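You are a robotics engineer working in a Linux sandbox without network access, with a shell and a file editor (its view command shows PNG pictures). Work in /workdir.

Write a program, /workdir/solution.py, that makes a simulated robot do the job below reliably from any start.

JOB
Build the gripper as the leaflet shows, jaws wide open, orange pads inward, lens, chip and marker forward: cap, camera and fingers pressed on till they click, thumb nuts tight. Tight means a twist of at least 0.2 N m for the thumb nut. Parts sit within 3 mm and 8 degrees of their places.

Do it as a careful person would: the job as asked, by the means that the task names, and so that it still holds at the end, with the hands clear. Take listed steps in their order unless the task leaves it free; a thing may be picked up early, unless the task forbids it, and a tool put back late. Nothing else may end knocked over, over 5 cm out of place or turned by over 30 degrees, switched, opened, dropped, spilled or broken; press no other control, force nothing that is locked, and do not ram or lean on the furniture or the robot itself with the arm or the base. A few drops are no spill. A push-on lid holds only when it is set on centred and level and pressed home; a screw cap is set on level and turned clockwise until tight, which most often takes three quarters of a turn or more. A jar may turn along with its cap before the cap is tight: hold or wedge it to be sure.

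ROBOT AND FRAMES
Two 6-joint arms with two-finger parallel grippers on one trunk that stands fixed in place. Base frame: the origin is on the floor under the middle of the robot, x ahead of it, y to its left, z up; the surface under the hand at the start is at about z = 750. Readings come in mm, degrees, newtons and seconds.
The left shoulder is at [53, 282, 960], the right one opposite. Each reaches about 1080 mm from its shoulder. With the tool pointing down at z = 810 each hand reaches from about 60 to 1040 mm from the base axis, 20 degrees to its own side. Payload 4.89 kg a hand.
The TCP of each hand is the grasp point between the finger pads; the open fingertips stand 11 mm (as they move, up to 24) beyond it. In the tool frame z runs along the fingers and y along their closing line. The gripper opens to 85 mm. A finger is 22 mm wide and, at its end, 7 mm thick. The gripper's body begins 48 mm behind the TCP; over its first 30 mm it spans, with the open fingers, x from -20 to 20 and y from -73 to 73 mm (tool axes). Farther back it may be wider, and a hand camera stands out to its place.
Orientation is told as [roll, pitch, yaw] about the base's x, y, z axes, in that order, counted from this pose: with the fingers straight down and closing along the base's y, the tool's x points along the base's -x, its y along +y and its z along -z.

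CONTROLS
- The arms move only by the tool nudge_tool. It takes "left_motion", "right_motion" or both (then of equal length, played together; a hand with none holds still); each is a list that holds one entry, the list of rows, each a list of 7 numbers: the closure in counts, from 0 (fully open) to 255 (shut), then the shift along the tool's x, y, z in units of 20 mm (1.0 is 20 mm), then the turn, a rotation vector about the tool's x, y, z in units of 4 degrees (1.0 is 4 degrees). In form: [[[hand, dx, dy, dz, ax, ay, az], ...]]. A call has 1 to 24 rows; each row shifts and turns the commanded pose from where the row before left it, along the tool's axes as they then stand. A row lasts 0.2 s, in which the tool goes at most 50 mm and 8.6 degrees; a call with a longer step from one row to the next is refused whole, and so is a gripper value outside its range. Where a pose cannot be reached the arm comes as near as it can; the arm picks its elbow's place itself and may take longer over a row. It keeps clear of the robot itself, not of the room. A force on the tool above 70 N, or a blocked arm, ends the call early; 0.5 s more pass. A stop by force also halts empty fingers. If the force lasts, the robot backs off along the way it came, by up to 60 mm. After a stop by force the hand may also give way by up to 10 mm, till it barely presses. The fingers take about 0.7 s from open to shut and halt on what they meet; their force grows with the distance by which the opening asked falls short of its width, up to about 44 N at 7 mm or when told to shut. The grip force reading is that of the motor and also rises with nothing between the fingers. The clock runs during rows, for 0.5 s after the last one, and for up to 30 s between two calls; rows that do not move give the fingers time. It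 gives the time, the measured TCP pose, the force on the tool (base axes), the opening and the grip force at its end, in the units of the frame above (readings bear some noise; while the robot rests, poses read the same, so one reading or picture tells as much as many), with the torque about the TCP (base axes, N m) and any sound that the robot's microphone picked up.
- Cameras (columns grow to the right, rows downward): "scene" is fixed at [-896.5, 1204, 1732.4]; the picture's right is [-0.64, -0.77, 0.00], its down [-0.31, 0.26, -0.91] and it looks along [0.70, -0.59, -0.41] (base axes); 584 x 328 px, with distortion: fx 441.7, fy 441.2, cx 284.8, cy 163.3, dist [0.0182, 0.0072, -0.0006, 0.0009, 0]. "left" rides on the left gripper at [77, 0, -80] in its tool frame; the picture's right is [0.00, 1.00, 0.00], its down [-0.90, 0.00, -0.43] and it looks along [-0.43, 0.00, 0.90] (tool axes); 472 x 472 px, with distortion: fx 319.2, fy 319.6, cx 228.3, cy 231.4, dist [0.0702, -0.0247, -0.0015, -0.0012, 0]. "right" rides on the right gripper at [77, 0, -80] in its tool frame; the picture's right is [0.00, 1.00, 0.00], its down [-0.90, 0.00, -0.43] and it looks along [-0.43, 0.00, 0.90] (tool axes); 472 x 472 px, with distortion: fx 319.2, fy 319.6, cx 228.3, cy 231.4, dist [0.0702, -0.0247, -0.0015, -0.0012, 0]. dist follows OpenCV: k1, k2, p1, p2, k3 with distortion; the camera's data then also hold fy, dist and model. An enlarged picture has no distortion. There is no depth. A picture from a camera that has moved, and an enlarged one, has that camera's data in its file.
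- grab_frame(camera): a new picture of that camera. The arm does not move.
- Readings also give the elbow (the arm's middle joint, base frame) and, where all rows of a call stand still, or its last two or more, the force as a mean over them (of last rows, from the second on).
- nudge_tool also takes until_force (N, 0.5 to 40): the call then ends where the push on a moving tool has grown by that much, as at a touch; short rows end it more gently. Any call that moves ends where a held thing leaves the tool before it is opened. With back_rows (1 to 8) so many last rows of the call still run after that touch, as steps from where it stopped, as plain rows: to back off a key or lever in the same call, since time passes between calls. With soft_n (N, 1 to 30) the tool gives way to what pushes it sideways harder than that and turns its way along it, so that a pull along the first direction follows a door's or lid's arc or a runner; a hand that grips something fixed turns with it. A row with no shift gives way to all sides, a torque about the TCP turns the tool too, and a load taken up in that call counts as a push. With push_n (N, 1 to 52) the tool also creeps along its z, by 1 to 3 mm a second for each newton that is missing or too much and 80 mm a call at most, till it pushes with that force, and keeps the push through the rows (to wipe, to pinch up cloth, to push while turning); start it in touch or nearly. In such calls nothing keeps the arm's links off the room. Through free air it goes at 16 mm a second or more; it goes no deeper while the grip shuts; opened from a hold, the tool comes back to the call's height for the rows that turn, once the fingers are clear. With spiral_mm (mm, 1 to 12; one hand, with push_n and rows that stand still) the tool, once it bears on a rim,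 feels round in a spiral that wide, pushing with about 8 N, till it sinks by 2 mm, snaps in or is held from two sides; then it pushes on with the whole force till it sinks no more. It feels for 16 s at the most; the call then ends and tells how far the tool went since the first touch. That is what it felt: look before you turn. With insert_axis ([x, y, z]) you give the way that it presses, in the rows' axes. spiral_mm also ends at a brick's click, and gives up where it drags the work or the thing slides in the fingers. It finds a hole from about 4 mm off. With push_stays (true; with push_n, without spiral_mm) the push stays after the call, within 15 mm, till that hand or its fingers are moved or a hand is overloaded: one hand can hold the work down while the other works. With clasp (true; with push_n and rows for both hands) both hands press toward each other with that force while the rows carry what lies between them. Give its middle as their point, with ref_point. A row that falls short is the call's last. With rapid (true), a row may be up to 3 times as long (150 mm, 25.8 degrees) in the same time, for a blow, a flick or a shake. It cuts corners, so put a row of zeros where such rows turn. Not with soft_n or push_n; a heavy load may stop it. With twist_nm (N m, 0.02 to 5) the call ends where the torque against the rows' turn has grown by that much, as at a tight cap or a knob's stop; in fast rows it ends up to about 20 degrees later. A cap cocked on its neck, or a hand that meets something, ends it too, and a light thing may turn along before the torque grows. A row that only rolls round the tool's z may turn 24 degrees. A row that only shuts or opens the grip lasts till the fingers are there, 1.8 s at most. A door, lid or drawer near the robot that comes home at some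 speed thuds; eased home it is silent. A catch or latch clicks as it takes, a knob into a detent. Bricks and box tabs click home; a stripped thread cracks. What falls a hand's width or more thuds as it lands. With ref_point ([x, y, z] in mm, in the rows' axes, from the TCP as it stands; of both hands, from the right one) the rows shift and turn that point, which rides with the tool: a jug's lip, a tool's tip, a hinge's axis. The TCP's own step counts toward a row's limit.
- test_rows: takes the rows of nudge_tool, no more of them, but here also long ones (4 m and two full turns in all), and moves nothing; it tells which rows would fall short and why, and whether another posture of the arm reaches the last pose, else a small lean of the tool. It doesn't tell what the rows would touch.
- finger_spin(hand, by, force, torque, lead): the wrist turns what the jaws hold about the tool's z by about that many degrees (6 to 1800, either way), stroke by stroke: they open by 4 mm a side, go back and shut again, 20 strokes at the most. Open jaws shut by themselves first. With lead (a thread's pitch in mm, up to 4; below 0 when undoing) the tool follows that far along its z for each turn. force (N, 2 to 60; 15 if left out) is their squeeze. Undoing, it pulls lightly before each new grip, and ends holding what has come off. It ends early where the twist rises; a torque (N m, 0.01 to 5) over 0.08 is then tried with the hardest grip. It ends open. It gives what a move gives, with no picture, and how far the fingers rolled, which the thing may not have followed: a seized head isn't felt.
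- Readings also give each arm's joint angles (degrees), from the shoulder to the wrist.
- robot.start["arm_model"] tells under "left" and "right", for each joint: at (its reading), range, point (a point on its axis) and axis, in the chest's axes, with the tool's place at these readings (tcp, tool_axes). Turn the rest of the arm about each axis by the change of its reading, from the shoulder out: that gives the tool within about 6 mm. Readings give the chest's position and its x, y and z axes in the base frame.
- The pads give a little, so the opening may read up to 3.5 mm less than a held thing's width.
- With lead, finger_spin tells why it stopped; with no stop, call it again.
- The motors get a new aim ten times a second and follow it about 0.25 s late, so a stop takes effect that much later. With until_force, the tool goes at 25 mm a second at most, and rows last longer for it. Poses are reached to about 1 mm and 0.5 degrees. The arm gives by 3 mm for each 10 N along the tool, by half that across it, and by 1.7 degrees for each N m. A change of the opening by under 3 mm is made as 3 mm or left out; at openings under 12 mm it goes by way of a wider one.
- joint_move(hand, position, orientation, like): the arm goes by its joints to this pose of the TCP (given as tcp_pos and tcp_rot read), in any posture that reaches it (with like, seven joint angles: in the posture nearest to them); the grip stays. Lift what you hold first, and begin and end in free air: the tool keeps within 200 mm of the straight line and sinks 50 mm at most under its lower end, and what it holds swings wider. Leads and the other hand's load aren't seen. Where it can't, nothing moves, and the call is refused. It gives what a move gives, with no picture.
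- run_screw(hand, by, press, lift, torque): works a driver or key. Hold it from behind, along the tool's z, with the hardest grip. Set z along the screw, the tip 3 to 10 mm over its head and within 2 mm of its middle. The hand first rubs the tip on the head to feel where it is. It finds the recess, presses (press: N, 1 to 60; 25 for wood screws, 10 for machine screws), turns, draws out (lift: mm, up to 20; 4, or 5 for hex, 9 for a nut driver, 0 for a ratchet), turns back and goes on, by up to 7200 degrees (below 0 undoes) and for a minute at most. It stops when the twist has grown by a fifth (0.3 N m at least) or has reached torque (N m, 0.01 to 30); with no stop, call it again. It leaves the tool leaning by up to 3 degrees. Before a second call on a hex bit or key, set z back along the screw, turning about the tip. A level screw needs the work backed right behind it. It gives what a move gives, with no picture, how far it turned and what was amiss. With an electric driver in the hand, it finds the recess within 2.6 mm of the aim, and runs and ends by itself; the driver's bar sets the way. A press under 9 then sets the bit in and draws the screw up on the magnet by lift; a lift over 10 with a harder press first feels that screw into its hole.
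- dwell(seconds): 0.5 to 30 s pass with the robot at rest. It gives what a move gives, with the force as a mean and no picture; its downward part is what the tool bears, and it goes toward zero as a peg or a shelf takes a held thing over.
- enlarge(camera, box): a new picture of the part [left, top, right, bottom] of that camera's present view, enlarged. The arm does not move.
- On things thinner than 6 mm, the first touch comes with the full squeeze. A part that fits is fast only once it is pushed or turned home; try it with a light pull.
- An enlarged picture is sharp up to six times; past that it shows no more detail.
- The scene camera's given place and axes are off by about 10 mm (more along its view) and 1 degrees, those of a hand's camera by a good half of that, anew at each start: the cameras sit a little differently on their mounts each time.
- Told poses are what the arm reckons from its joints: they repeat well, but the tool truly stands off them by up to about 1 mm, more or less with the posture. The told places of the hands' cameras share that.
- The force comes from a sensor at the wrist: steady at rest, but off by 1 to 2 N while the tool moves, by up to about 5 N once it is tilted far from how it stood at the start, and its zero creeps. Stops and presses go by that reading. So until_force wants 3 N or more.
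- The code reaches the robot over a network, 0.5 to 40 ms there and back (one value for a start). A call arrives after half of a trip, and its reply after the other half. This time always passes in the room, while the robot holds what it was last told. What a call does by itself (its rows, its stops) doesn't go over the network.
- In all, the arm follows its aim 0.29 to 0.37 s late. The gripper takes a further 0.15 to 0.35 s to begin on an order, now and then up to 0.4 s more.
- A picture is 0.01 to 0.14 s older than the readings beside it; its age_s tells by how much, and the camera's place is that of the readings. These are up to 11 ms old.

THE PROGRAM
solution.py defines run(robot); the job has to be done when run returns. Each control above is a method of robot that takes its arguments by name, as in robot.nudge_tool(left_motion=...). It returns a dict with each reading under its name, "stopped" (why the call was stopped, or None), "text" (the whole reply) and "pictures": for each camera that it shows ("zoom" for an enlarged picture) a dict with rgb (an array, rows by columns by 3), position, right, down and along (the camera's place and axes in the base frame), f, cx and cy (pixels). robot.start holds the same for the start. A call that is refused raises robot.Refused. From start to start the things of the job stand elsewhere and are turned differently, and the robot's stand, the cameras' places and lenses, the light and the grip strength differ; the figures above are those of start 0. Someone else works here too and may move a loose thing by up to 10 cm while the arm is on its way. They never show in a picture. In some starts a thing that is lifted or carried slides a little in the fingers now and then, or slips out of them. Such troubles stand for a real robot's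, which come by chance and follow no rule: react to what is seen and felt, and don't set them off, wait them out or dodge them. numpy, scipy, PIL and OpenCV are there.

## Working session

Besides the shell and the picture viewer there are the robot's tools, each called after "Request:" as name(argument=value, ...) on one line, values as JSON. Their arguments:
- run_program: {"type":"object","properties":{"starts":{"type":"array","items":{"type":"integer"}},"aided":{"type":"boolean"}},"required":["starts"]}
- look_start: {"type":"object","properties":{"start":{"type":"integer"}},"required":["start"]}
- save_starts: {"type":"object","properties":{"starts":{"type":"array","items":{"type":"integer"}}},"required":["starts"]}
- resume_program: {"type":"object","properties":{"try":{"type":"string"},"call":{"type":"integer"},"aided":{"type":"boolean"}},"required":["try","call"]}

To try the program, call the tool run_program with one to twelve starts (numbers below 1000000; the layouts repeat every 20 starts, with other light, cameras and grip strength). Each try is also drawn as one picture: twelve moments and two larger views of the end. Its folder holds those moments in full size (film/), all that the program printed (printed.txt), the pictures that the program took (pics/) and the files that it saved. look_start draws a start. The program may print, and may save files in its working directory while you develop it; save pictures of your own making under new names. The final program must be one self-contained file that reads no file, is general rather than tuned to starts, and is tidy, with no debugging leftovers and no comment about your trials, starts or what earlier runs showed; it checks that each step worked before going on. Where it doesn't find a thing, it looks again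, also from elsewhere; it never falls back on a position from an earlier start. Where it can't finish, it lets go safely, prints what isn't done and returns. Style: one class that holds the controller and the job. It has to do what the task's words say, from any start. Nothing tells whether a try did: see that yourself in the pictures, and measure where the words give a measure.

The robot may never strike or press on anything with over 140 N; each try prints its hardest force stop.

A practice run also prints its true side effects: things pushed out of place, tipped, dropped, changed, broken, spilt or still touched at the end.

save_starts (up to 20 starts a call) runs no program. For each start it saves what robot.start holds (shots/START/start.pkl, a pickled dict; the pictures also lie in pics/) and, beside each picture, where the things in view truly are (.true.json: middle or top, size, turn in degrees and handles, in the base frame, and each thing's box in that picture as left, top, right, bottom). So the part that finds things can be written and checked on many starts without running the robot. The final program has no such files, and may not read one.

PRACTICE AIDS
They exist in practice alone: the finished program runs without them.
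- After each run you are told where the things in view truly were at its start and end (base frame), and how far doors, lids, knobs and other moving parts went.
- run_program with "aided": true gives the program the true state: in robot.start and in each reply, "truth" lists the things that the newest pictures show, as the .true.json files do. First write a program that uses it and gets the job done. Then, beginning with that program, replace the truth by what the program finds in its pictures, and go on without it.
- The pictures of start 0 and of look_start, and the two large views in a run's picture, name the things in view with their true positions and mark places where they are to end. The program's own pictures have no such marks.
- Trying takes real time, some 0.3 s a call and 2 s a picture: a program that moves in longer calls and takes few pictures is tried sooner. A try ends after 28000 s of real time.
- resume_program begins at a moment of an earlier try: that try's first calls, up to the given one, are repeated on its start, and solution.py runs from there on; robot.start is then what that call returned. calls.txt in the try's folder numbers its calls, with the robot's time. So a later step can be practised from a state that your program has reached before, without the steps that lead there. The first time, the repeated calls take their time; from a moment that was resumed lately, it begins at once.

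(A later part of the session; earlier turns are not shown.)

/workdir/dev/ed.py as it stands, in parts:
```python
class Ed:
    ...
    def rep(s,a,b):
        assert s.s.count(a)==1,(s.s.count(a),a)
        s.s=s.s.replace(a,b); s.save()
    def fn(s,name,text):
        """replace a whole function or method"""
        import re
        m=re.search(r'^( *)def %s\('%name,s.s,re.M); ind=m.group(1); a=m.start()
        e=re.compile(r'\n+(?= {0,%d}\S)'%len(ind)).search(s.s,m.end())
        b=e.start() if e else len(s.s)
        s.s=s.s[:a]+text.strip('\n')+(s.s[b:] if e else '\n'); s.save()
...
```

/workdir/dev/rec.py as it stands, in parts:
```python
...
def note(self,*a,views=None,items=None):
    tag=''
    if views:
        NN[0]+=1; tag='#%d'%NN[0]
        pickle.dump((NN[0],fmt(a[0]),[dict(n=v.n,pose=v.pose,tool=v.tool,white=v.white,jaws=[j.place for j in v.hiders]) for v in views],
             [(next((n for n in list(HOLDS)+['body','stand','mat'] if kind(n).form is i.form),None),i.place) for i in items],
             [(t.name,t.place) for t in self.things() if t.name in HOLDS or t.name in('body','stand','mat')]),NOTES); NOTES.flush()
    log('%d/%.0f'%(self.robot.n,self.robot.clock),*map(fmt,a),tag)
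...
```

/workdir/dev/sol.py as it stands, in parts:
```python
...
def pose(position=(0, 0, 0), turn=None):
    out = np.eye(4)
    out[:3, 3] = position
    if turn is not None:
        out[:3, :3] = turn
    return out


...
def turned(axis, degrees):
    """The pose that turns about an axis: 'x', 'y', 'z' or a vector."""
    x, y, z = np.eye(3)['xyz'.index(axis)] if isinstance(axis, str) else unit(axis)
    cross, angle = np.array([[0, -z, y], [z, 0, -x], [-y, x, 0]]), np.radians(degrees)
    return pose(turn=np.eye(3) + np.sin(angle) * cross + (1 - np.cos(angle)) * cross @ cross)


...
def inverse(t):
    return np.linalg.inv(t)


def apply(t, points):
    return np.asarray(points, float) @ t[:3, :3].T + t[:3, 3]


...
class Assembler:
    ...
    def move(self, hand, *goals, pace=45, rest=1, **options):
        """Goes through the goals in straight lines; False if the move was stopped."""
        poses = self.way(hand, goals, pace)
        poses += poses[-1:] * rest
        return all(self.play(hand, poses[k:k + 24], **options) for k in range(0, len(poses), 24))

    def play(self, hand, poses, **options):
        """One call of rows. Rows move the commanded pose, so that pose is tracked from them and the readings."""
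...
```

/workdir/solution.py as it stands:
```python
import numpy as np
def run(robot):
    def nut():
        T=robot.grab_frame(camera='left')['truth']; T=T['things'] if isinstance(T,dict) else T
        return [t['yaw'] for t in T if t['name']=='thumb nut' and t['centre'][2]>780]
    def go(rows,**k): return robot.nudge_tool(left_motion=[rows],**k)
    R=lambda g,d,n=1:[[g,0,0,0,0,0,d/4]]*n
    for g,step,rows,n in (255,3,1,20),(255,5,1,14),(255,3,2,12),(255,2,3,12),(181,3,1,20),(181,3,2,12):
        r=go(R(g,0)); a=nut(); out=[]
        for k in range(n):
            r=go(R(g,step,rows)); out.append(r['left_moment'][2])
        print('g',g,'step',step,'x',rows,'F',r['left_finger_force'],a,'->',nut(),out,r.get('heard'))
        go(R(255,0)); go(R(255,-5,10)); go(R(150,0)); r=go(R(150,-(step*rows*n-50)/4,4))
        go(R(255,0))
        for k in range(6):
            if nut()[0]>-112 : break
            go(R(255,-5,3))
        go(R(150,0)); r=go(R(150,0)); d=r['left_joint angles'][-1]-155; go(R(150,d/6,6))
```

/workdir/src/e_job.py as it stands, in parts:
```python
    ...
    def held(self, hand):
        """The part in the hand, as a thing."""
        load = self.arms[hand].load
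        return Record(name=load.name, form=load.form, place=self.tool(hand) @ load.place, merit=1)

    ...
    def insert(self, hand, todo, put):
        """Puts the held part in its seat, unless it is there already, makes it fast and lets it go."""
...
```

```bash
cd /workdir && cat src/e_job.py
```

```text
    def close_views(self, hand, point, radius, side=np.zeros(3)):
        """Three near pictures round a point: one from above and two aslant, from a side if one is given."""
        arm, roll = self.arms[hand], self.posture(hand, self.arms[hand].aim)[0]
        stations = ((0.12, 0), 10 * (radius > 70)), ((0.5, -0.42), 0), ((0.5, 0.42), 0)
        heights = sorted((190, 240, 300), key=lambda height: abs(height - 2.3 * radius))
        handy = sorted((upright(point, yaw) for yaw in range(0, 360, 20)),
                       key=lambda turn: (turn[:3, 0] @ side < 0.6, abs(self.posture(hand, turn)[0] - 0.7 * roll)))
        for spread, height, turn in product((1, 0.5), heights, handy):
            tools = [turn @ pose(height * np.r_[np.multiply(aside, spread), -1]) @ turned('y', lean) @ pose(-arm.mount[:3, 3])
                     for aside, lean in stations]
            if all(self.free(hand, tool, 20 * spread) for tool in tools):
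                views = []
                for tool in tools:
                    self.travel(hand, tool)
                    views.append(self.look(hand, point, radius))
                return views
        raise RuntimeError('there is no room to look from near')

    # -------------------------------------------------------------- surveying the table

    def survey(self):
        """Looks over the table, from other places each time, for the body, the mats and the loose parts."""
        squares = self.scan()
        views = [view for square in squares for view in (square.wide, square.sharp)]
        if self.calibrated:
            self.follow_body(squares, views)
        else:
            self.calibrate(squares, views)
        self.find_mats(squares, views)
        self.take_stock(squares, views)

    def scan(self):
        """Pictures of the whole table from above: for each square a wide one and a sharp one."""
        squares, variant = [], self.scans
        self.scans += 1
        for hand, side, places in (('right', -1, ((500, -450), (740, -450), (740, -225), (500, -225))),
                                   ('left', 1, ((500, 450), (740, 450), (740, 225), (740, 0), (500, 0), (500, 225)))):
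            self.take_turn(hand)
            ways = [upright((0, 0, 0), side * yaw) @ turned('y', 13) for yaw in np.roll((90, 50, 130), -variant)]
            for place in np.add(places, 35 * np.sin([1.6 * variant, 2.4 * variant])):
                tools = [pose(np.r_[place, height] - apply(way, MOUNT[:3, 3])) @ way for height in (1230, 1170) for way in ways]
                for tool in [tool for tool in tools if self.free(hand, tool, 15)][:1]:
                    self.travel(hand, tool)
                    squares.append(Record(place=place, wide=self.look(hand), sharp=self.look(hand, (*place, TABLE + 10), 165)))
        return squares

    def calibrate(self, squares, views):
        """Finds the leaflet's board and the body, and on the body how the two cameras truly sit."""
        front = []
        for y in 110, 0, -110:
            self.travel('left', upright((520, y, 1150), 0) @ turned('y', -15))
            front.append(self.look('left'))
        for hand, arm in self.arms.items():
            arm.white = table_colour([square.sharp for square in squares if square.sharp.hand == hand])
        for view in views:
            view.white = self.arms[view.hand].white
        self.fixtures = leaflet_board(front)
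        body = self.built['body'] = body_among(squares)
        found = {hand: self.calibrate_on(hand, body) for hand in HANDS}
        centre = np.r_[np.mean([one.place[:2, 3] for one in found.values()], axis=0), TABLE]
        body.place = pose(centre, found['left'].place[:3, :3])
        for hand, arm in self.arms.items():
            bias, offset = found[hand].errors
            arm.shift = centre - found[hand].place[:3, 3]
            arm.mount, arm.told, arm.bias = pose(-offset) @ found[hand].mount, pose(-offset) @ MOUNT, bias - arm.shift
            self.track(hand, anew=True)
        for view in views + front:
            view.pose = pose(self.arms[view.hand].shift) @ view.tool @ found[view.hand].mount
        self.fixtures, self.calibrated = leaflet_board(front), True

    def calibrate_on(self, hand, body):
        """A camera's pose on its hand and the body's place, from pictures of the body all round."""
        side, centre = 1 if hand == 'left' else -1, middle_of(body)
        self.take_turn(hand)
        views = []
        for yaw, tilt in (130, 0), (90, 10), (60, 22), (10, -18), (0, 0), (-50, -15):
            for away, less in product((220, 260, 300), (1, 0.5, 0)):
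                turn = upright((0, 0, 0), side * yaw) @ turned('y', tilt * less)
                tool = pose(centre - apply(turn @ MOUNT, away * UP)) @ turn
                if self.free(hand, tool, 35):
                    self.travel(hand, tool)
                    views.append(self.look(hand, centre, 100))
                    break
        found = calibration(views, body.form, body.place) if len(views) > 3 else None
        if not found or found.score < 0.45:
            raise RuntimeError('the %s camera could not be calibrated on the body' % hand)
        found.errors = reading_errors(views)
        self.note('calibrated', hand, found.score, change(MOUNT, found.mount), *found.errors)
        return found

    def move_built(self, place):
        """Takes the body, with all that is built on it, to stand at a place."""
        moved = place @ inverse(self.built['body'].place)
        for thing in self.built.values():
            thing.place = moved @ thing.place

    def follow_body(self, squares, views):
        """Finds the body again. If it is not where it was, it is sought all round that place."""
        body = self.built['body']
        was, parts = body.place, [part for part in self.built.values() if part is not body]
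        above = min(squares, key=lambda square: np.linalg.norm(square.place - was[:2, 3])).wide

        def sought(place):
            self.move_built(place)
            return slid([above], body.form, place, np.mgrid[-120:121:3, -120:121:3, :1].reshape(3, -1).T, parts)

        def fitted(place):
            self.move_built(place)
            return refine(sharpest(views, middle_of(body)), body.form, place, (4, 3, 2, 1.2, 0.7, 0.4), parts,
                          trust=(10, 10, 0.3, 0.1, 0.1, 10), play=0.4, limit=1200)

        fits = [fitted(was)]
        if fits[0].score < 0.5:
            rough = sorted((sought(was @ turned('z', yaw)) for yaw in range(-48, 49, 3)), key=lambda fit: -fit.score)
            fits += [fitted(fit.place) for fit in rough[:6]]
        best = max(fits, key=lambda fit: fit.score)
        self.note('body again', [round(f.score, 2) for f in fits], change(was, best.place))
        self.move_built(best.place if best.score > 0.35 else was)

    def find_mats(self, squares, views):
        plans = [ground_plan(square.wide, (*square.place, TABLE + 8), 330)
                 for square in squares if 150 < abs(square.place[1]) < 300]
        mats = []
        for fit in find('mat', plans, views, tries=8) + self.named('mat'):
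            if fit.merit > 0.35 and all(overlap(fit, mat) < 0.05 for mat in mats):
                mats.append(fit)
        if len(mats) < 2:
            raise RuntimeError('the mats are not in sight')
        self.fixtures = [thing for thing in self.fixtures if thing.name != 'mat'] + mats

    def likelihood(self, point):
        """How likely a part is to lie at a point: less so far from the mats."""
        beyond = min(np.abs(apply(inverse(mat.place), point)[:2]).max() for mat in self.named('mat')) - 150
        return 1 / (1 + (max(0, beyond) / 150) ** 2)

    def take_stock(self, squares, views):
        """Finds the parts that are not yet built in, and the camera's stand. Weak finds and unknown spots are kept as leads."""
        plans = [ground_plan(square.sharp, (*square.place, TABLE + 15), 175) for square in squares]
        mats, fits = self.named('mat'), []
        wanted = self.wanted() + Counter(stand=1 - len(self.named('stand')))
        for name in sorted(wanted, key=lambda name: -kind(name).form.radius):
            taken = [fit for fit in fits if fit.merit > 0.4] + [self.built['body']] + self.named('leaflet')
            fits += find(name, plans, views, mats, tries=4 + 4 * wanted[name], taken=taken, wanted=wanted[name])
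        fits += [borne_out(part.name, views, part.place, (), mats) for part in self.loose]
        self.loose, self.leads = [], []
        for fit in fits:
            fit.merit *= self.likelihood(middle_of(fit))
        for fit in sorted(fits, key=lambda fit: -fit.merit * fit.form.radius ** 0.3):
            others = [thing for thing in self.hiders() if thing.name not in ('stand', 'rails')]
            same = [other for other in self.leads + self.named('stand') if other.name == fit.name]
            if fit.merit < 0.06 or any(overlap(fit, other) > 0.4 for other in others + same):
                continue
            if wanted[fit.name] > 0 and fit.merit > (0.17 if fit.name in PLATES else 0.28):
                wanted[fit.name] -= 1
                (self.fixtures if fit.name == 'stand' else self.loose).append(fit)
            else:
                self.leads.append(fit)
        self.enter_rails()
        known = [thing for thing in self.hiders() if getattr(thing, 'merit', 1) > 0.35]
        self.strays = strays(views, known, mats, (640, 0), (310, 650))
        for stray in self.strays:
            stray.merit *= self.likelihood(stray.point)
        self.note('stock', ' '.join('%s%.0f' % (t.name[:3], 100 * t.merit) for t in self.loose), '|', [(*s.point[:2].astype(int).tolist(), round(float(s.merit), 2)) for s in self.strays if s.merit > 0.3])

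    def enter_rails(self):
        """Enters the rails in which the two plates stand at first, for they stay on the mat."""
        for part in self.loose:
            rails, known = Record(name='rails', form=rails_shape(), place=part.place), self.named('rails')
            if part.name in PLATES and angle(part.place[:3, 2], UP) < 10 and all(overlap(rails, other) < 0.1 for other in known):
                self.fixtures.append(rails)

    def wanted(self):
        return Counter(todo.name for todo in STEPS if todo.label not in self.built)

    # -------------------------------------------------------------- finding one part

    def candidates(self, name):
        """Where a part of a kind may be, the likeliest first: the parts that were found, then leads and unknown spots."""
        form, mats = kind(name).form, self.named('mat')
        hints = [lead for lead in self.leads if lead.name == name]
        hints += [Record(name=name, form=form, place=rested(form, pose(stray.point), mats), merit=stray.merit / 2)
                  for stray in self.strays]
        leads = []
        for lead in sorted(hints, key=lambda lead: -lead.merit / (1 + self.failures(lead))):
            if all(overlap(lead, other) < 0.3 for other in leads + self.named(name)):
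                leads.append(lead)
        parts = sorted(self.named(name), key=lambda part: (self.failures(part), angle(part.place[:3, 2], UP) // 30, -part.merit))
        return parts + leads[:6]

    def failures(self, part):
        """How often a part has been looked for in vain at its place."""
        return sum(other.name == part.name and overlap(other, part) > 0.3 for other in self.refuted)

    def identified(self, views, name, places, hiders, mats=None):
        """The best fit of a loose part to near pictures, begun from these places. A poor one is begun anew, tipped every way."""
        form = kind(name).form

        def fitted(place, widths=(2, 1.2)):
            fit = appraised(views, name, place, widths + (0.8, 0.4, 0.25, 0.2), hiders, mats, trust=(5, 12))
            fit.merit /= 1 + (intrusion(fit, [*self.built.values(), *self.named('leaflet')]) / 0.06) ** 2
            return fit

        best = best_of(map(fitted, places))
        for tip in 20, 35, 10:
            if 0.12 < best.merit < 0.5:
                tipped = [nudged(best.place, np.r_[0, 0, 0, np.radians(tip) * np.array(axis)], middle_of(best)) for axis in AXES]
                shifts = np.mgrid[-12:13:2, -12:13:2, -12:13:3].reshape(3, -1).T
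                starts = [slid(views, form, place, shifts, hiders).place for place in tipped]
                best = best_of([best] + [fitted(place, (4, 3, 2, 1.2)) for place in starts])
        return likeliest(best, fitted)

    def perched(self, part):
        """Whether a part lies on something else than the table or a mat."""
        return height_over_floor(apply(part.place, part.form.edges.point), self.named('mat')) > 10

    def seen_near(self, hand, part):
        """The best fit of a loose part to near pictures of its place."""
        name, point, mats = part.name, middle_of(part), self.named('mat')
        radius = max(50, part.form.radius + 25)
        views = self.close_views(hand, point, radius)
        doubles = [other for other in self.loose + self.named('stand') if overlap(part, other) > 0.4]
        hiders = [other for other in self.hiders() if all(other is not double for double in doubles)]
        if self.perched(part):
            best = self.identified(views, name, [part.place], hiders)
        else:
            fits = find(name, [ground_plan(views[0], point, radius + 20)], views, mats, 25, 10, hiders)[:3] + [part]
            best = self.identified(views, name, [fit.place for fit in fits], hiders, mats)
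            if best.merit < 0.5:
                fits = fallen(name, views, point, radius + 20, (4,), hiders)[:3]
                fits += [tried_out(name, views, middle_of(best), mats, hiders), best]
                best = self.identified(views, name, [fit.place for fit in fits], hiders, mats)
        self.note('inspect', name, part.merit, best.merit, middle_of(best), angle(best.place[:3, 2], UP), 'floor', height_over_floor(apply(best.place, best.form.edges.point), mats), views=views, items=[best])
        return best

    def inspect(self, hand, part):
        """A loose part as it is seen from near, or None if it is not there. One that turns up well aside gets a second look."""
        best = self.seen_near(hand, part)
        if best.merit > 0.22 and np.linalg.norm((middle_of(best) - middle_of(part))[:2]) > 25:
            best = self.seen_near(hand, best)
        return best if best.merit > (0.42 if self.perched(best) else 0.34) else None

    def on_body(self, todo):
        """The part for a step, as a list, if it has fallen on the body or was left unfinished in its seat."""
        body, hiders = self.built['body'], self.hiders()
        views = self.close_views(self.hand_for(body), apply(body.place, 50 * UP), 120)
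        self.see_carrier(views, todo)
        fits = fallen(todo.name, views, middle_of(body), 140, (4, 22, 42, 62), hiders)
        places = [fit.place for fit in fits if intrusion(fit, self.built.values()) < 0.2][:12]
        places += [lifted(self.seat(todo), height) for height in np.arange(0, todo.entry + 2, 4)]
< truncated lines 251-533 >
... load.place = inverse(view.tool) @ fit.place

    def let_go(self, hand, opening):
        """Opens the fingers a little and draws them back; the part that they held, where it was left."""
        arm, part = self.arms[hand], self.held(hand)
        self.set_jaws(hand, opening)
        arm.load = None
        self.move(hand, drawn_back(arm.aim, 15), drawn_back(arm.aim, 50), pace=15)
        return part

    def put_down(self, hand, put):
        """Lowers the held part on a mat as planned, allowing for how it sits in the hand, and lets it go."""
        load = self.arms[hand].load
        goal = put.tool @ load.place
        self.lift(hand)
        self.travel(hand, lifted(put.tool, 30))
        self.see_load(hand, self.look(hand, middle_of(self.held(hand)), load.form.radius + 15))
        tool = nearest(load.name, goal, put.tool @ load.place) @ inverse(load.place)
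        for height, pace, force in (18, 5, 8), (4, 5, 5), (-11, 2, 3):
            if not self.move(hand, lifted(tool, height), pace=pace, until_force=force, rest=0):
                break
        self.note('  put', change(tool, self.tool(hand)), bool(self.reply['stopped']), self.reply[hand + '_ft_force'])
        self.loose.append(self.let_go(hand, put.opening))
        return self.loose[-1]

    def see_carrier(self, views, todo, hiders=()):
        """Puts right the places of the body and of the part that carries a seat, from pictures."""
        body, carrier = self.built['body'], self.built[todo.carrier]
        fit = refine(views, body.form, body.place, (2, 1.5, 0.8, 0.4, 0.2), self.hiders(body) + list(hiders),
                     trust=(2, 2, 0.5, 0.15, 0.15, 0.5), play=0.05, limit=2500)
        self.note('  base', round(fit.score, 2), change(body.place, fit.place, (0, 0, 50)), views=views, items=[Record(form=body.form, place=fit.place)])
        if fit.score < 0.3:
            raise RuntimeError('the body is not where it was')
        self.move_built(fit.place)
        if carrier is not body:
            fit = refine(views, carrier.form, carrier.place, (1.5, 1, 0.6, 0.3, 0.2), self.hiders(carrier) + list(hiders),
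                         trust=(1.5, 1.5, 0.1, 0.3, 0.3, 1.5), play=0.05, limit=1200)
            self.note('  carrier', round(fit.score, 2), change(carrier.place, fit.place), views=views, items=[Record(form=carrier.form, place=fit.place)])
            carrier.place = fit.place

    def home(self, hand, todo):
        """The tool's pose with the held part in its seat."""
        return nearest(todo.name, self.seat(todo), self.held(hand).place) @ inverse(self.arms[hand].load.place)

    def above_home(self, hand, todo):
        return (self.tool(hand) - self.home(hand, todo))[2, 3]

    def line_up(self, hand, todo, height):
        """Brings the held part to a height straight over its seat."""
        for _ in range(3):
            held = self.held(hand)
            view = self.look(hand, (middle_of(held) + self.seat(todo)[:3, 3]) / 2, max(55, held.form.radius + 20))
            self.see_carrier([view], todo, [held])
            self.see_load(hand, view)
            goal = lifted(self.home(hand, todo), height)
            self.note('  correct', change(view.tool, goal))
            if tilt_of(goal) > 15 or room_for(self.home(hand, todo), self.width(hand), self.things()) < -1 - todo.early:
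                raise RuntimeError('the %s has shifted too far in the fingers' % todo.name)
            self.carry(hand, goal, pace=5, until_force=8)
            if max(gap(view.tool, goal)) < 2.5:
                return

    def lower_in(self, hand, todo, put):
        """Sets the held part into its seat, as far as it goes lightly."""
        arm, hover = self.arms[hand], todo.entry + 6
        start = lifted(put.tool, hover - todo.early)
        rise = next((rise for rise in range(10, 90, 10) if self.free(hand, lifted(start, rise), 10)), 90)
        self.travel(hand, lifted(start, rise))
        self.carry(hand, start, pace=6, until_force=6)
        for spiral in 2.5, 2.5, 4:
            self.line_up(hand, todo, hover)
            home = self.home(hand, todo)
            self.move(hand, lifted(home, todo.early or -2), pace=3, until_force=6, rest=0)
            self.note('  down', round(self.above_home(hand, todo), 2), bool(self.reply['stopped']), self.reply[hand + '_ft_force'])
            if self.holds(hand) and self.above_home(hand, todo) > todo.short + 1.5:
                self.wait(hand, push_n=10, spiral_mm=spiral, insert_axis=(-UP @ arm.aim[:3, :3]).tolist())
                self.note('  spiral', change(home, self.tool(hand)), self.reply['stopped'], self.reply.get('heard'), self.reply[hand + '_ft_force'])
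            if not self.holds(hand):
                raise RuntimeError('the %s slipped out of the fingers' % todo.label)
            if self.clicked or self.above_home(hand, todo) < todo.short + 2:
                return
            self.move(hand, lifted(home, hover), pace=6, until_force=14)
        raise RuntimeError('the %s does not go in' % todo.label)

    def press_home(self, hand, todo):
        """Presses the held part down, harder and harder, until it clicks. Without a click it has to stand a light pull."""
        self.set_jaws(hand, 0)
        for force in 15, 22, 30, 38, 45:
            if not self.clicked:
                self.wait(hand, 5, push_n=force)
                self.note('  press', force, self.above_home(hand, todo), self.reply['stopped'], self.reply[hand + '_ft_force'], self.reply.get('heard'))
        self.wait(hand, 6, push_n=2)
        self.note('  eased', self.above_home(hand, todo), self.reply[hand + '_ft_force'], self.clicked)
        if not self.clicked and self.move(hand, lifted(self.arms[hand].aim, 5), pace=1, until_force=6):
            raise RuntimeError('the %s does not click in' % todo.label)

    def twist(self, hand, degrees):
        """Turns the tool clockwise by a little; the torque against that turn which it then bears at rest."""
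        self.play(hand, [self.arms[hand].aim @ turned('z', degrees)] * 4)
        return self.reply[hand + '_moment'][2]

    def screw_down(self, hand, todo):
        """Turns the held nut down its stud, stroke by stroke, until it stands the twist that counts as tight."""
        arm, width, turned_by = self.arms[hand], self.arms[hand].load.width, 0
        top = np.r_[self.seat(todo)[:2, 3], self.tool(hand)[2, 3]]
        for _ in range(16):
            before = self.posture(hand, arm.aim)[0]
            running = self.roll(hand, max(10, 155 - before), push_n=4, twist_nm=0.12)
            turned_by += self.posture(hand, arm.aim)[0] - before
            self.note('  run', turned_by, self.tool(hand)[:3, 3] - top, running, self.reply[hand + '_moment'], self.reply[hand + '_ft_force'], self.width(hand))
            if not self.holds(hand):
                raise RuntimeError('the %s slipped out of the fingers' % todo.label)
            self.set_jaws(hand, width + 8)
            level = aligning(arm.aim[:3, 2], -UP) @ arm.aim
            self.move(hand, pose(top - UP * min(turned_by / 360, 6), level[:3, :3]))
            self.roll(hand, -155 - self.posture(hand, arm.aim)[0])
            if not running and self.tighten(hand):
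                return
            self.set_jaws(hand, width - 8)
        raise RuntimeError('the %s does not get tight' % todo.label)

    def tighten(self, hand):
        """Grips the nut hard and turns it on bit by bit; whether it has stood well over 0.2 N m."""
        slack, most = self.twist(hand, 0), 0
        self.set_jaws(hand, 0)
        for _ in range(20):
            if most < 0.3:
                most = max(most, self.twist(hand, 3) - slack)
                self.note('  tighten', slack, self.reply[hand + '_moment'], self.posture(hand, self.arms[hand].aim)[0], self.reply[hand + '_finger_force'], self.reply.get('heard'))
        return most > 0.24

    def short_of_open(self, tip):
        """How much farther out a fingertip on its finger would stand with the jaws wide open."""
        return WIDE_OPEN - abs(apply(inverse(self.built['body'].place), tip.place[:3, 3])[0])

    def draw_open(self, hand):
        """Draws a jaw wide open by the fingertip that the hand has just put on it."""
        tip = self.held(hand)
        self.move(hand, pose(tip.place[:3, 0] * (self.short_of_open(tip) + 0.5)) @ self.arms[hand].aim, pace=1, until_force=6)
        self.note('  draw', self.short_of_open(tip), self.short_of_open(self.held(hand)), self.reply['stopped'], self.reply[hand + '_ft_force'])

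    # -------------------------------------------------------------- the job

    def in_seat(self, todo, part):
        off, turn = mismatch(part.name, part.place, self.seat(todo))
        return off < 2.5 and turn < 6

    def insert(self, hand, todo, put):
        """Puts the held part in its seat, unless it is there already, makes it fast and lets it go."""
        self.clicked = False
        if not self.in_seat(todo, self.held(hand)):
            self.lift(hand)
            self.lower_in(hand, todo, put)
        if todo.click:
            self.press_home(hand, todo)
        if todo.name == 'nut':
            self.screw_down(hand, todo)
        if todo.name == 'tip':
            self.draw_open(hand)
        part = self.built[todo.label] = self.let_go(hand, put.opening)
        part.place = nearest(part.name, self.seat(todo), part.place)

    def build_in(self, todo):
        """Takes a loose part to its seat, by way of a mat where it has to be gripped anew; the hand that did it."""
        part = None
        for moves in range(8):
            part, hand = self.locate(todo, part)
            plan = self.plan(hand, part, todo, moves)
            if not plan:
                self.shove(hand, part)
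                continue
            self.note('plan', hand, plan.final, 'cost', plan.grasp.cost, plan.pick.cost, plan.put.cost, 'tilt', tilt_of(plan.pick.tool), tilt_of(plan.put.tool), 'w', plan.grasp.width, plan.pick.opening)
            self.shunned += [plan.pick.tool, plan.put.tool]
            self.grip(hand, part, plan)
            part = self.insert(hand, todo, plan.put) if plan.final else self.put_down(hand, plan.put)
            del self.shunned[-2:]
            if plan.final:
                return hand
        raise RuntimeError('no grasp of the %s serves at its seat' % todo.label)

    def seen_in_seat(self, todo, views):
        """Whether pictures show a part that has been built in where it belongs, the right way round, and a fingertip wide open."""
        part = self.built[todo.label]
        part.place = nearest(part.name, self.seat(todo), part.place)

        def fitted(place):
            return appraised(views, part.name, place, (2, 1.2, 0.6, 0.3, 0.2), self.hiders(part),
                             trust=(3, 4), play=0.1, limit=1000)

        fit = fitted(part.place)
        if todo.label not in self.done:
            fit = likeliest(fit, fitted, favour=1.35)
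        self.note('CHECK', todo.label, round(fit.merit, 2), change(inverse(self.built['body'].place) @ nearest(part.name, self.seat(todo), fit.place), inverse(self.built['body'].place) @ fit.place, part.form.middle), views=views, items=[fit])
        return fit.merit > 0.25 and self.in_seat(todo, fit) and (part.name != 'tip' or self.short_of_open(fit) < 2)

    def check(self, hand, todo):
        """Looks at a part in its seat from near. If it does not sit right, it counts as loose again."""
        part = self.built[todo.label]
        front = -self.built['body'].place[:3, 1] * (part.name in PLATES)
        views = self.close_views(hand, middle_of(part), max(55, part.form.radius + 20), front)
        self.see_carrier(views, todo)
        if not self.seen_in_seat(todo, views):
            del self.built[todo.label]
            raise RuntimeError('the %s does not sit right' % todo.label)
        self.done.add(todo.label)

    def clear(self, hand):
        """Parks a hand. What it still holds goes back to the table or, failing that, is set down where it is."""
        arm = self.arms[hand]
        self.wait(hand, 5)
        if self.holds(hand):
            if arm.load.refuge and self.move(hand, lifted(arm.aim, 40), pace=5, until_force=14):
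                self.travel(hand, lifted(arm.load.refuge.pop(), 30))
            self.move(hand, lifted(arm.aim, TABLE - arm.aim[2, 3]), pace=3, until_force=4)
            self.loose.append(self.let_go(hand, arm.load.width + 8))
        elif arm.aim[2, 3] < TABLE + 200:
            self.note('  clear', hand, arm.load and 'DROPPED ' + arm.load.name, arm.aim[:3, 3])
            self.move(hand, drawn_back(arm.aim, 50), pace=15)
        arm.load = None
        self.park(hand)

    def install(self, todo):
        """Builds one part in and checks it. After a trouble it clears the hands and looks over the table anew."""
        for _ in range(10):
            try:
                if not self.oriented:
                    for hand in HANDS:
                        self.clear(hand)
                    self.survey()
                    self.oriented = True
                if todo.label in self.built:
                    self.check(self.hand_for(self.built[todo.label]), todo)
                else:
                    self.check(self.build_in(todo), todo)
                return True
            except Exception as trouble:
                print('Trouble with the %s: %s' % (todo.label, trouble))
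                self.note('TROUBLE', repr(trouble), '' if isinstance(trouble, RuntimeError) else __import__('traceback').format_exc())
                self.troubled.add(todo.name)
                self.oriented = False
        return False

    def review(self):
        """Looks over the finished gripper; a part on its outside that seems amiss has to be checked again."""
        body = self.built['body']
        views = self.close_views(self.hand_for(body), apply(body.place, 75 * UP), 115)
        self.see_carrier(views, STEPS[0])
        for todo in STEPS:
            self.built[todo.label].place = nearest(todo.name, self.seat(todo), self.built[todo.label].place)
        self.done -= {todo.label for todo in STEPS if todo.name in EXPOSED and not self.seen_in_seat(todo, views)}

    def finish(self, action, *arguments):
        """One of the last actions, whose trouble is told but does not keep the others from being done."""
        try:
            action(*arguments)
        except Exception as trouble:
            print('Trouble at the end: %s' % trouble)

    def build(self):
        if all(self.install(todo) for todo in STEPS):
            self.finish(self.review)
            all(todo.label in self.done or self.install(todo) for todo in STEPS)
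        for hand in HANDS * 2:
            self.finish(self.clear, hand)
        missing = [todo.label for todo in STEPS if todo.label not in self.done]
        print('Not done: %s.' % ', '.join(missing) if missing else 'The gripper is built.')


def run(robot):
    Assembler(robot).build()
```

```bash
cd /workdir && sed -n 205,240p src/b_parts.py && cat dev/ed.py && cat dev/tq.py && cat dev/jw.py && grep -n "def play" -A32 src/d_robot.py
```

```text
    """A part's seat on what carries it.

    entry is how deep it goes in, early how far above the seat it is let go,
    and short how far above the seat a light push may leave it.
    """
    return Record(label=label, name=name, carrier=carrier, seat=pose(position) @ turned('z', yaw),
                  entry=entry, click=click, early=early, short=max(short, early, 2 * click))


STEPS = [
    step('motor', 'motor', 'body', (0, 0, 22), 24),
    step('front roller', 'roller', 'body', (0, -37, 46), 32),
    step('rear roller', 'roller', 'body', (0, 37, 46), 32),
    step('pinion', 'pinion', 'motor', (0, 0, 24), 21),
    step('front rack', 'rack', 'body', (-63, 0, 46), 13, yaw=180),
    step('rear rack', 'rack', 'body', (63, 0, 46), 13),
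    step('front cover', 'cover', 'body', (0, -37, 59), 19),
    step('rear cover', 'cover', 'body', (0, 37, 59), 19),
    step('cap', 'cap', 'motor', (0, 0, 36.5), 8.5, click=True),
    step('front nut', 'nut', 'body', (0, -37, 68.8), 9.2, short=5.5),
    step('rear nut', 'nut', 'body', (0, 37, 68.8), 9.2, short=5.5),
    step('camera', 'camera', 'body', (0, 63, 30), 16, click=True),
    step('driver card', 'card', 'body', (45, -54.9, 20), 26, early=5),
    step('marker tile', 'tile', 'body', (-45, -54.9, 20), 26, early=5),
    step('left finger', 'finger', 'front rack', (0, 0, 12), 20, click=True),
    step('right finger', 'finger', 'rear rack', (0, 0, 12), 20, click=True),
    step('left fingertip', 'tip', 'left finger', (-8, 0, 52), 20, short=1),
    step('right fingertip', 'tip', 'right finger', (-8, 0, 52), 20, short=1)]

# How far each fingertip stands from the body's middle when the jaws are wide open.
WIDE_OPEN = 55

# The parts that stay in sight on the finished gripper.
EXPOSED = 'cap', 'nut', 'camera', 'card', 'tile', 'finger', 'tip'


class Ed:
    def __init__(s,p): s.p='/workdir/'+p; s.s=open(s.p).read()
    def rep(s,a,b):
        assert s.s.count(a)==1,(s.s.count(a),a)
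        s.s=s.s.replace(a,b); s.save()
    def fn(s,name,text):
        """replace a whole function or method"""
        import re
        m=re.search(r'^( *)def %s\('%name,s.s,re.M); ind=m.group(1); a=m.start()
        e=re.compile(r'\n+(?= {0,%d}\S)'%len(ind)).search(s.s,m.end())
        b=e.start() if e else len(s.s)
        s.s=s.s[:a]+text.strip('\n')+(s.s[b:] if e else '\n'); s.save()
    def save(s): open(s.p,'w').write(s.s)
import re,glob
rows=[]
for f in sorted(glob.glob('/workdir/runs/019_*/log.txt')+glob.glob('/workdir/runs/02*_*/log.txt')):
    cur=None;lab=None
    def flush():
        global cur
        if cur: rows.append((max(c[1] for c in cur),max(c[0] for c in cur),len(cur),f.split('/')[-2],lab,[round(c[0],2) for c in cur][-8:]))
        cur=None
    for l in open(f):
        if l.startswith('=====') or '  run ' in l: flush()
        if l.startswith('====='): lab=l[6:11]
        m=re.search(r'tighten (\S+) \[\s*(\S+)\s+(\S+)\s+([^\s\]]+)\s*\] ([-\d.]+) ([\d.]+) ',l)
        if m: cur=(cur or [])+[(float(m[4])-float(m[1]),float(m[6]))]
    flush()
rows.sort(key=lambda r:r[1])
print(len(rows))
for r in rows[:22]: print('%.0fN %.3f n=%d'%r[:3],*r[3:])
import numpy as np
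print(np.percentile([r[0] for r in rows],[0,5,25,50,75,100]), np.percentile([r[1] for r in rows],[0,5,25,50,75,100]))
from vn import *
import os,re
for d in sorted(r for p in sys.argv[1:] for r in glob.glob('/workdir/runs/%s_*'%p)):
    out={}
    with open(d+'/notes.pkl','rb') as f:
        while True:
            try: n,what,V,items,things=pickle.load(f)
            except Exception: break
            out[n]=(what,items,things)
    row=[];label=''
    for l in open(d+'/log.txt'):
        if l.startswith('====='): label=' '.join(l[6:].split()[:2])
        m=re.search(r'(CHECK \w+ (rack|finger)|  carrier) .*#(\d+)',l)
        if m:
            what,items,things=out[int(m[3])]; nm,p=items[0]
            if nm not in('rack','finger'): continue
            B=[q for a,q in things if a=='body'][0]; x=apply(inverse(B),p[:3,3])[0]
            row.append((label,'C' if m[1][0]=='C' else 'c',nm[0]+('L' if x<0 else 'R'),abs(x)-63))
    keep=[r for i,r in enumerate(row) if r[1]=='C' or i+1==len(row) or row[i+1][0]!=r[0] or 'tip' in r[0] and row[i-1][0]!=r[0]]
    print(d[-3:],' '.join('%s%+.1f'%(r[2],r[3]) for r in keep))
175:    def play(self, hand, poses, **options):
176-        """One call of rows. Rows move the commanded pose, so that pose is tracked from them and the readings."""
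177-        arm = self.arms[hand]
178-        steps = [inverse(a) @ b for a, b in zip([arm.aim] + poses, poses)]
179-        rows = [[arm.grip, *(step[:3, 3] / 20).tolist(), *(np.degrees(rotvec(step)) / 4).tolist()] for step in steps]
180-        self.reply = self.robot.nudge_tool(**{hand + '_motion': [rows]}, **options)
181-        self.clicked |= 'snap' in str(self.reply.get('heard'))
182-        carry = np.eye(6)
183-        carry[:3, 3:] = np.cross(np.eye(3), poses[-1][:3, 3] - arm.aim[:3, 3]).T
184-        arm.aim, arm.doubt = poses[-1], carry @ arm.doubt @ carry.T + np.diag([0.03] * 3 + [1e-4] * 3) ** 2
185-        off, turn = gap(arm.aim, self.tool(hand))
186-        arrived = not self.reply['stopped'] and off < 4 and turn < 2
187-        self.track(hand, anew=not arrived or 'push_n' in options)
188-        return arrived
189-
190-    def tool(self, hand):
191-        turn = Rotation.from_euler('xyz', self.reply[hand + '_tcp_rot'], degrees=True).as_matrix()
192-        return pose(self.reply[hand + '_tcp_pos'] - self.arms[hand].bias, turn @ DOWN)
193-
194-    def track(self, hand, anew):
195-        arm, noise = self.arms[hand], np.diag([0.45] * 3 + [0.003] * 3) ** 2
196-        if anew:
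197-            arm.aim, arm.doubt = self.tool(hand), 4 * noise
198-        else:
199-            gain = arm.doubt @ np.linalg.inv(arm.doubt + noise)
200-            arm.aim, arm.doubt = nudged(arm.aim, gain @ change(arm.aim, self.tool(hand))), arm.doubt - gain @ arm.doubt
201-
202-    def width(self, hand):
203-        return self.reply[hand + '_gripper_width']
204-
205-    def roll(self, hand, degrees, pace=23.9, **options):
206-        """Turns the tool about its own z, at a pace in degrees a row; False if it was stopped."""
207-        count = int(np.ceil(abs(degrees) / pace))
```

```bash
cd /workdir && ls; ls tries 2>/dev/null | tail -20; cat dev/final.py
```

```text
__pycache__
dev
old016
old018
pics
runs
shots
solution.py
src
start0
"""src without the notes -> dev/final_sol.py (and solution.py with 'install'); lists unused names."""
import sys,glob,ast,re,builtins
src=''.join(open(f).read() for f in sorted(glob.glob('/workdir/src/*.py')))
src=''.join(l for l in src.splitlines(True) if not l.lstrip().startswith('self.note('))
assert 'note' not in src
open('/workdir/dev/final_sol.py','w').write(src)
tree=ast.parse(src)
loads={n.id for n in ast.walk(tree) if isinstance(n,ast.Name) and isinstance(n.ctx,ast.Load)}
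attrs={n.attr for n in ast.walk(tree) if isinstance(n,ast.Attribute) and isinstance(n.ctx,ast.Load)}
strings={n.value for n in ast.walk(tree) if isinstance(n,ast.Constant) and isinstance(n.value,str)}
for n in ast.walk(tree):
    if isinstance(n,(ast.Import,ast.ImportFrom)):
        for a in n.names:
            if (a.asname or a.name) not in loads: print('unused import',a.name)
    if isinstance(n,ast.FunctionDef):
        if n.name not in loads|attrs|{'run','__init__'}: print('unused def',n.name)
        used={m.id for m in ast.walk(n) if isinstance(m,ast.Name) and isinstance(m.ctx,ast.Load)}|{m.target.id for m in ast.walk(n) if isinstance(m,ast.AugAssign) and isinstance(m.target,ast.Name)}
        for m in ast.walk(n):
            if isinstance(m,ast.Name) and isinstance(m.ctx,ast.Store) and m.id not in used and m.id!='_': print('unused local',n.name,m.id)
        for a in n.args.args:
            if a.arg not in used and a.arg!='self': print('unused arg',n.name,a.arg)
    if isinstance(n,ast.Call) and getattr(n.func,'id','')=='Record':
        for k in n.keywords:
            if k.arg not in attrs|strings: print('unused field',k.arg,n.lineno)
    if isinstance(n,ast.Attribute) and isinstance(n.ctx,ast.Store) and n.attr not in attrs|strings: print('unused attr',n.attr,n.lineno)
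for n in tree.body:
    if isinstance(n,ast.Assign):
        for t in ast.walk(n):
            if isinstance(t,ast.Name) and isinstance(t.ctx,ast.Store) and t.id.isupper() and t.id not in loads: print('unused const',t.id)
stores={n.id for n in ast.walk(tree) if isinstance(n,ast.Name) and isinstance(n.ctx,ast.Store)}|{n.name for n in ast.walk(tree) if isinstance(n,(ast.FunctionDef,ast.ClassDef))}|{a.arg for n in ast.walk(tree) if isinstance(n,ast.arguments) for a in n.args+n.kwonlyargs+[x for x in (n.vararg,n.kwarg) if x]}|{(a.asname or a.name) for n in ast.walk(tree) if isinstance(n,(ast.Import,ast.ImportFrom)) for a in n.names}|{n.name for n in ast.walk(tree) if isinstance(n,ast.ExceptHandler)}
print('undefined',loads-stores-set(dir(builtins)))
L=src.splitlines()
print(len(L),'lines; longest',max(map(len,L)),'; over 130:',sum(len(l)>130 for l in L),'; over 140:',sum(len(l)>140 for l in L))
if 'install' in sys.argv: open('/workdir/solution.py','w').write(src)
```

```bash
cd /workdir && cp -r src dev/src_v1 && grep -h "  draw" runs/023_*/log.txt runs/026_*/log.txt | cut -c1-170 | head -40; python3 dev/jw.py 026; grep -n "rack" src/b_parts.py
```

```text
750/1242   draw 0.06 0.06 None [-1.90 0.80 5.40] 
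779/1298   draw 0.22 -0.54 None [-2.20 -1.50 9.60] 
946/1571   draw -0.61 -0.61 None [-0.90 0.80 1.50] 
975/1632   draw -0.49 -0.58 None [-1.90 0.20 8.80] 
731/1197   draw 0.67 0.03 None [1.40 2.10 -1.30] 
848/1417   draw -1.14 -1.14 None [-0.90 0.10 4.50] 
720/1176   draw -0.21 -0.13 None [-0.90 -0.20 1.80] 
749/1218   draw -0.02 -0.02 None [-0.60 0.60 1.80] 
741/1202   draw -0.32 -0.37 None [0.20 0.10 5.30] 
791/1278   draw -0.11 -0.11 None [-0.20 1.10 1.20] 
1051/1821   draw 0.48 -0.58 None [-0.30 -0.70 -0.50] 
1121/1926   draw 0.23 -0.54 None [-0.40 0.00 -0.50] 
819/1368   draw 0.08 -0.30 None [3.10 -0.20 8.70] 
869/1461   draw 1.10 0.18 None [-5.90 0.20 8.80] 
757/1221   draw -1.12 -1.12 None [-0.90 0.40 3.80] 
786/1281   draw -1.28 -0.78 None [1.50 1.70 7.70] 
961/1542   draw -0.59 -0.59 None [-0.70 0.40 1.80] 
989/1579   draw -1.30 -0.92 None [1.40 1.00 4.80] 
753/1208   draw -0.51 -0.51 None [-1.50 0.00 5.00] 
781/1246   draw -0.13 -1.26 None [-1.00 0.90 1.40] 
751/1294   draw -0.65 -0.65 None [-0.10 0.50 0.30] 
782/1342   draw 0.44 -0.25 None [0.70 0.50 -0.30] 
762/1277   draw -0.13 -0.13 None [0.00 0.50 1.20] 
833/1384   draw 0.09 0.09 None [1.30 0.40 1.20] 
776/1283   draw -0.14 -1.12 None [1.60 0.40 0.90] 
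807/1342   draw -0.04 -0.56 None [-1.20 -4.20 8.30] 
001 rL+0.5 rR+0.0 fL+0.4 fR-0.2 fL+0.6 fL+0.7 fR-0.3 fL-0.1 fR+0.6
006 rL+0.2 rR+0.5 fL+1.1 fR+0.4 fL+0.4 fL+0.5 fR+0.5 fL+1.4 fR+0.2
009 rL+0.3 rR-0.0 fL+0.6 fR+0.7 fL+0.6 fL+0.4 fR+0.3 fL+0.4 fR+1.0
019 rL+0.2 rR-0.1 fL+0.5 fR-0.4 fL+0.4 fL+0.3 fR-0.5 fL+0.4 fR+0.4
022 rL+0.1 rR-1.4 fL+0.2 fR-0.6 fL+0.2 fL+0.0 fR-0.4 fL+0.3 fR-0.0
023 rL+0.5 rR+0.0 fL+0.6 fR-0.0 fL+0.1 fL+0.7 fR+0.0 fL+0.8 fR-0.8
3:# The body's x runs along the racks and its front, with the card holders, faces -y.
43:def rack_shape():
150:        'rack': (rack_shape, turns(1), leaning(0) + [(0, -1, 0), (0.3, 0.3, -1), (0, 1, 0)]),
172:    'rack': [pose((7.854, 0, 0)), pose((-7.854, 0, 0))],
190:    'rack': [((0, 0, 22), (0, 1, 0), 12), ((0, 0, 22), (1, 0, 0), 12), ((0, 4, 6), (1, 0, 0), 24), ((0, 9.65, 6), (0, 1, 0), 37.3),
219:    step('front rack', 'rack', 'body', (-63, 0, 46), 13, yaw=180),
220:    step('rear rack', 'rack', 'body', (63, 0, 46), 13),
229:    step('left finger', 'finger', 'front rack', (0, 0, 12), 20, click=True),
230:    step('right finger', 'finger', 'rear rack', (0, 0, 12), 20, click=True),
```

```bash
cd /workdir && cat > /tmp/e.py <<'EOF'
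import sys; sys.path.insert(0,'/workdir/dev')
from ed import Ed
b=Ed('src/b_parts.py')
b.rep("""# How far each fingertip stands from the body's middle when the jaws are wide open.
WIDE_OPEN = 55
""","""# How far each rack and each fingertip stands from the body's middle when the jaws are wide open.
WIDE_OPEN = {'rack': 63, 'tip': 55}
""")
e=Ed('src/e_job.py')
e.fn('short_of_open','''
    def short_of_open(self, part):
        """How much farther out a rack or a fingertip in its seat would stand with the jaws wide open."""
        return WIDE_OPEN[part.name] - abs(apply(inverse(self.built['body'].place), part.place[:3, 3])[0])
''')
e.fn('draw_open','''
    def draw_open(self, hand):
        """Draws a jaw wide open by the rack or the fingertip that the hand has just put in."""
        part = self.held(hand)
        self.move(hand, pose(part.place[:3, 0] * (self.short_of_open(part) + 0.5)) @ self.arms[hand].aim, pace=1, until_force=6)
        self.note('  draw', part.name, self.short_of_open(part), self.short_of_open(self.held(hand)), self.reply['stopped'], self.reply[hand + '_ft_force'])
''')
e.rep("""        if todo.name == 'tip':
            self.draw_open(hand)""","""        if todo.name in WIDE_OPEN:
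            self.draw_open(hand)""")
e.rep('''the torque against that turn which it then bears at rest."""
        self.play(hand, [self.arms[hand].aim @ turned('z', degrees)] * 4)''','''the torque against that turn which it then bears."""
        self.play(hand, [self.arms[hand].aim @ turned('z', degrees)])''')
e.rep("if most < 0.3:","if most < 0.35:")
EOF
python3 /tmp/e.py && diff -r dev/src_v1 src; python3 dev/final.py; python3 dev/build.py rec h_steps; wc -l solution.py; grep -h "tighten" runs/026_*001/log.txt | cut -c1-150 | head -30
```

```text
diff -r dev/src_v1/b_parts.py src/b_parts.py
234,235c234,235
< # How far each fingertip stands from the body's middle when the jaws are wide open.
< WIDE_OPEN = 55
---
> # How far each rack and each fingertip stands from the body's middle when the jaws are wide open.
> WIDE_OPEN = {'rack': 63, 'tip': 55}
diff -r dev/src_v1/e_job.py src/e_job.py
630,631c630,631
<         """Turns the tool clockwise by a little; the torque against that turn which it then bears at rest."""
<         self.play(hand, [self.arms[hand].aim @ turned('z', degrees)] * 4)
---
>         """Turns the tool clockwise by a little; the torque against that turn which it then bears."""
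>         self.play(hand, [self.arms[hand].aim @ turned('z', degrees)])
659c659
<             if most < 0.3:
---
>             if most < 0.35:
664,666c664,666
<     def short_of_open(self, tip):
<         """How much farther out a fingertip on its finger would stand with the jaws wide open."""
<         return WIDE_OPEN - abs(apply(inverse(self.built['body'].place), tip.place[:3, 3])[0])
---
>     def short_of_open(self, part):
>         """How much farther out a rack or a fingertip in its seat would stand with the jaws wide open."""
>         return WIDE_OPEN[part.name] - abs(apply(inverse(self.built['body'].place), part.place[:3, 3])[0])
669,672c669,672
<         """Draws a jaw wide open by the fingertip that the hand has just put on it."""
<         tip = self.held(hand)
<         self.move(hand, pose(tip.place[:3, 0] * (self.short_of_open(tip) + 0.5)) @ self.arms[hand].aim, pace=1, until_force=6)
<         self.note('  draw', self.short_of_open(tip), self.short_of_open(self.held(hand)), self.reply['stopped'], self.reply[hand + '_ft_force'])
---
>         """Draws a jaw wide open by the rack or the fingertip that the hand has just put in."""
>         part = self.held(hand)
>         self.move(hand, pose(part.place[:3, 0] * (self.short_of_open(part) + 0.5)) @ self.arms[hand].aim, pace=1, until_force=6)
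>         self.note('  draw', part.name, self.short_of_open(part), self.short_of_open(self.held(hand)), self.reply['stopped'], self.reply[hand + '_ft_force'])
690c690
<         if todo.name == 'tip':
---
>         if todo.name in WIDE_OPEN:
undefined set()
2080 lines; longest 132 ; over 130: 7 ; over 140: 0
2178 solution.py
390/637   tighten -0.02 [-0.14 0.04 0.01] -152.27 34.80 None 
391/639   tighten -0.02 [-0.18 0.05 -0.01] -149.28 34.30 None 
392/640   tighten -0.02 [-0.06 0.10 -0.04] -146.28 34.50 None 
393/642   tighten -0.02 [-0.07 0.12 0.03] -143.32 35.20 None 
394/643   tighten -0.02 [-0.01 -0.03 0.03] -140.34 34.50 None 
395/645   tighten -0.02 [-0.06 -0.02 0.03] -137.37 35.20 None 
396/646   tighten -0.02 [0.01 -0.04 -0.01] -134.39 34.40 None 
397/648   tighten -0.02 [-0.19 0.25 0.01] -131.39 35.10 None 
398/649   tighten -0.02 [-0.11 0.03 -0.01] -128.39 34.70 None 
399/651   tighten -0.02 [-0.13 0.12 0.09] -125.39 35.00 None 
400/652   tighten -0.02 [-0.12 0.18 0.11] -122.40 35.00 None 
401/654   tighten -0.02 [-0.18 0.19 0.12] -119.42 35.00 None 
402/655   tighten -0.02 [-0.07 -0.05 0.14] -116.43 34.00 None 
403/657   tighten -0.02 [-0.19 0.21 0.20] -113.47 34.30 None 
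404/658   tighten -0.02 [-0.11 -0.19 0.17] -110.50 35.10 None 
405/660   tighten -0.02 [-0.10 -0.19 0.21] -107.52 35.00 None 
406/661   tighten -0.02 [-0.08 0.19 0.24] -104.53 34.50 None 
407/662   tighten -0.02 [-0.03 0.15 0.24] -101.54 34.70 None 
408/664   tighten -0.02 [-0.01 0.19 0.16] -98.54 34.80 None 
409/666   tighten -0.02 [-0.13 -0.07 0.18] -95.56 34.70 None 
478/792   tighten -0.03 [-0.04 0.03 0.01] -151.98 34.90 None 
479/793   tighten -0.03 [-0.16 0.04 0.02] -149.03 34.40 None 
480/794   tighten -0.03 [-0.12 0.05 0.03] -146.06 35.00 None 
481/796   tighten -0.03 [-0.04 0.01 0.00] -143.08 34.80 None 
482/798   tighten -0.03 [-0.19 0.03 0.04] -140.08 35.20 None 
483/799   tighten -0.03 [-0.08 -0.02 0.04] -137.07 34.60 None 
484/800   tighten -0.03 [-0.11 0.01 0.08] -134.11 34.40 None 
485/802   tighten -0.03 [-0.06 0.00 0.07] -131.13 35.10 None 
486/803   tighten -0.03 [-0.17 0.12 0.12] -128.16 34.60 None 
487/805   tighten -0.03 [-0.13 -0.03 0.14] -125.19 34.50 None 
```

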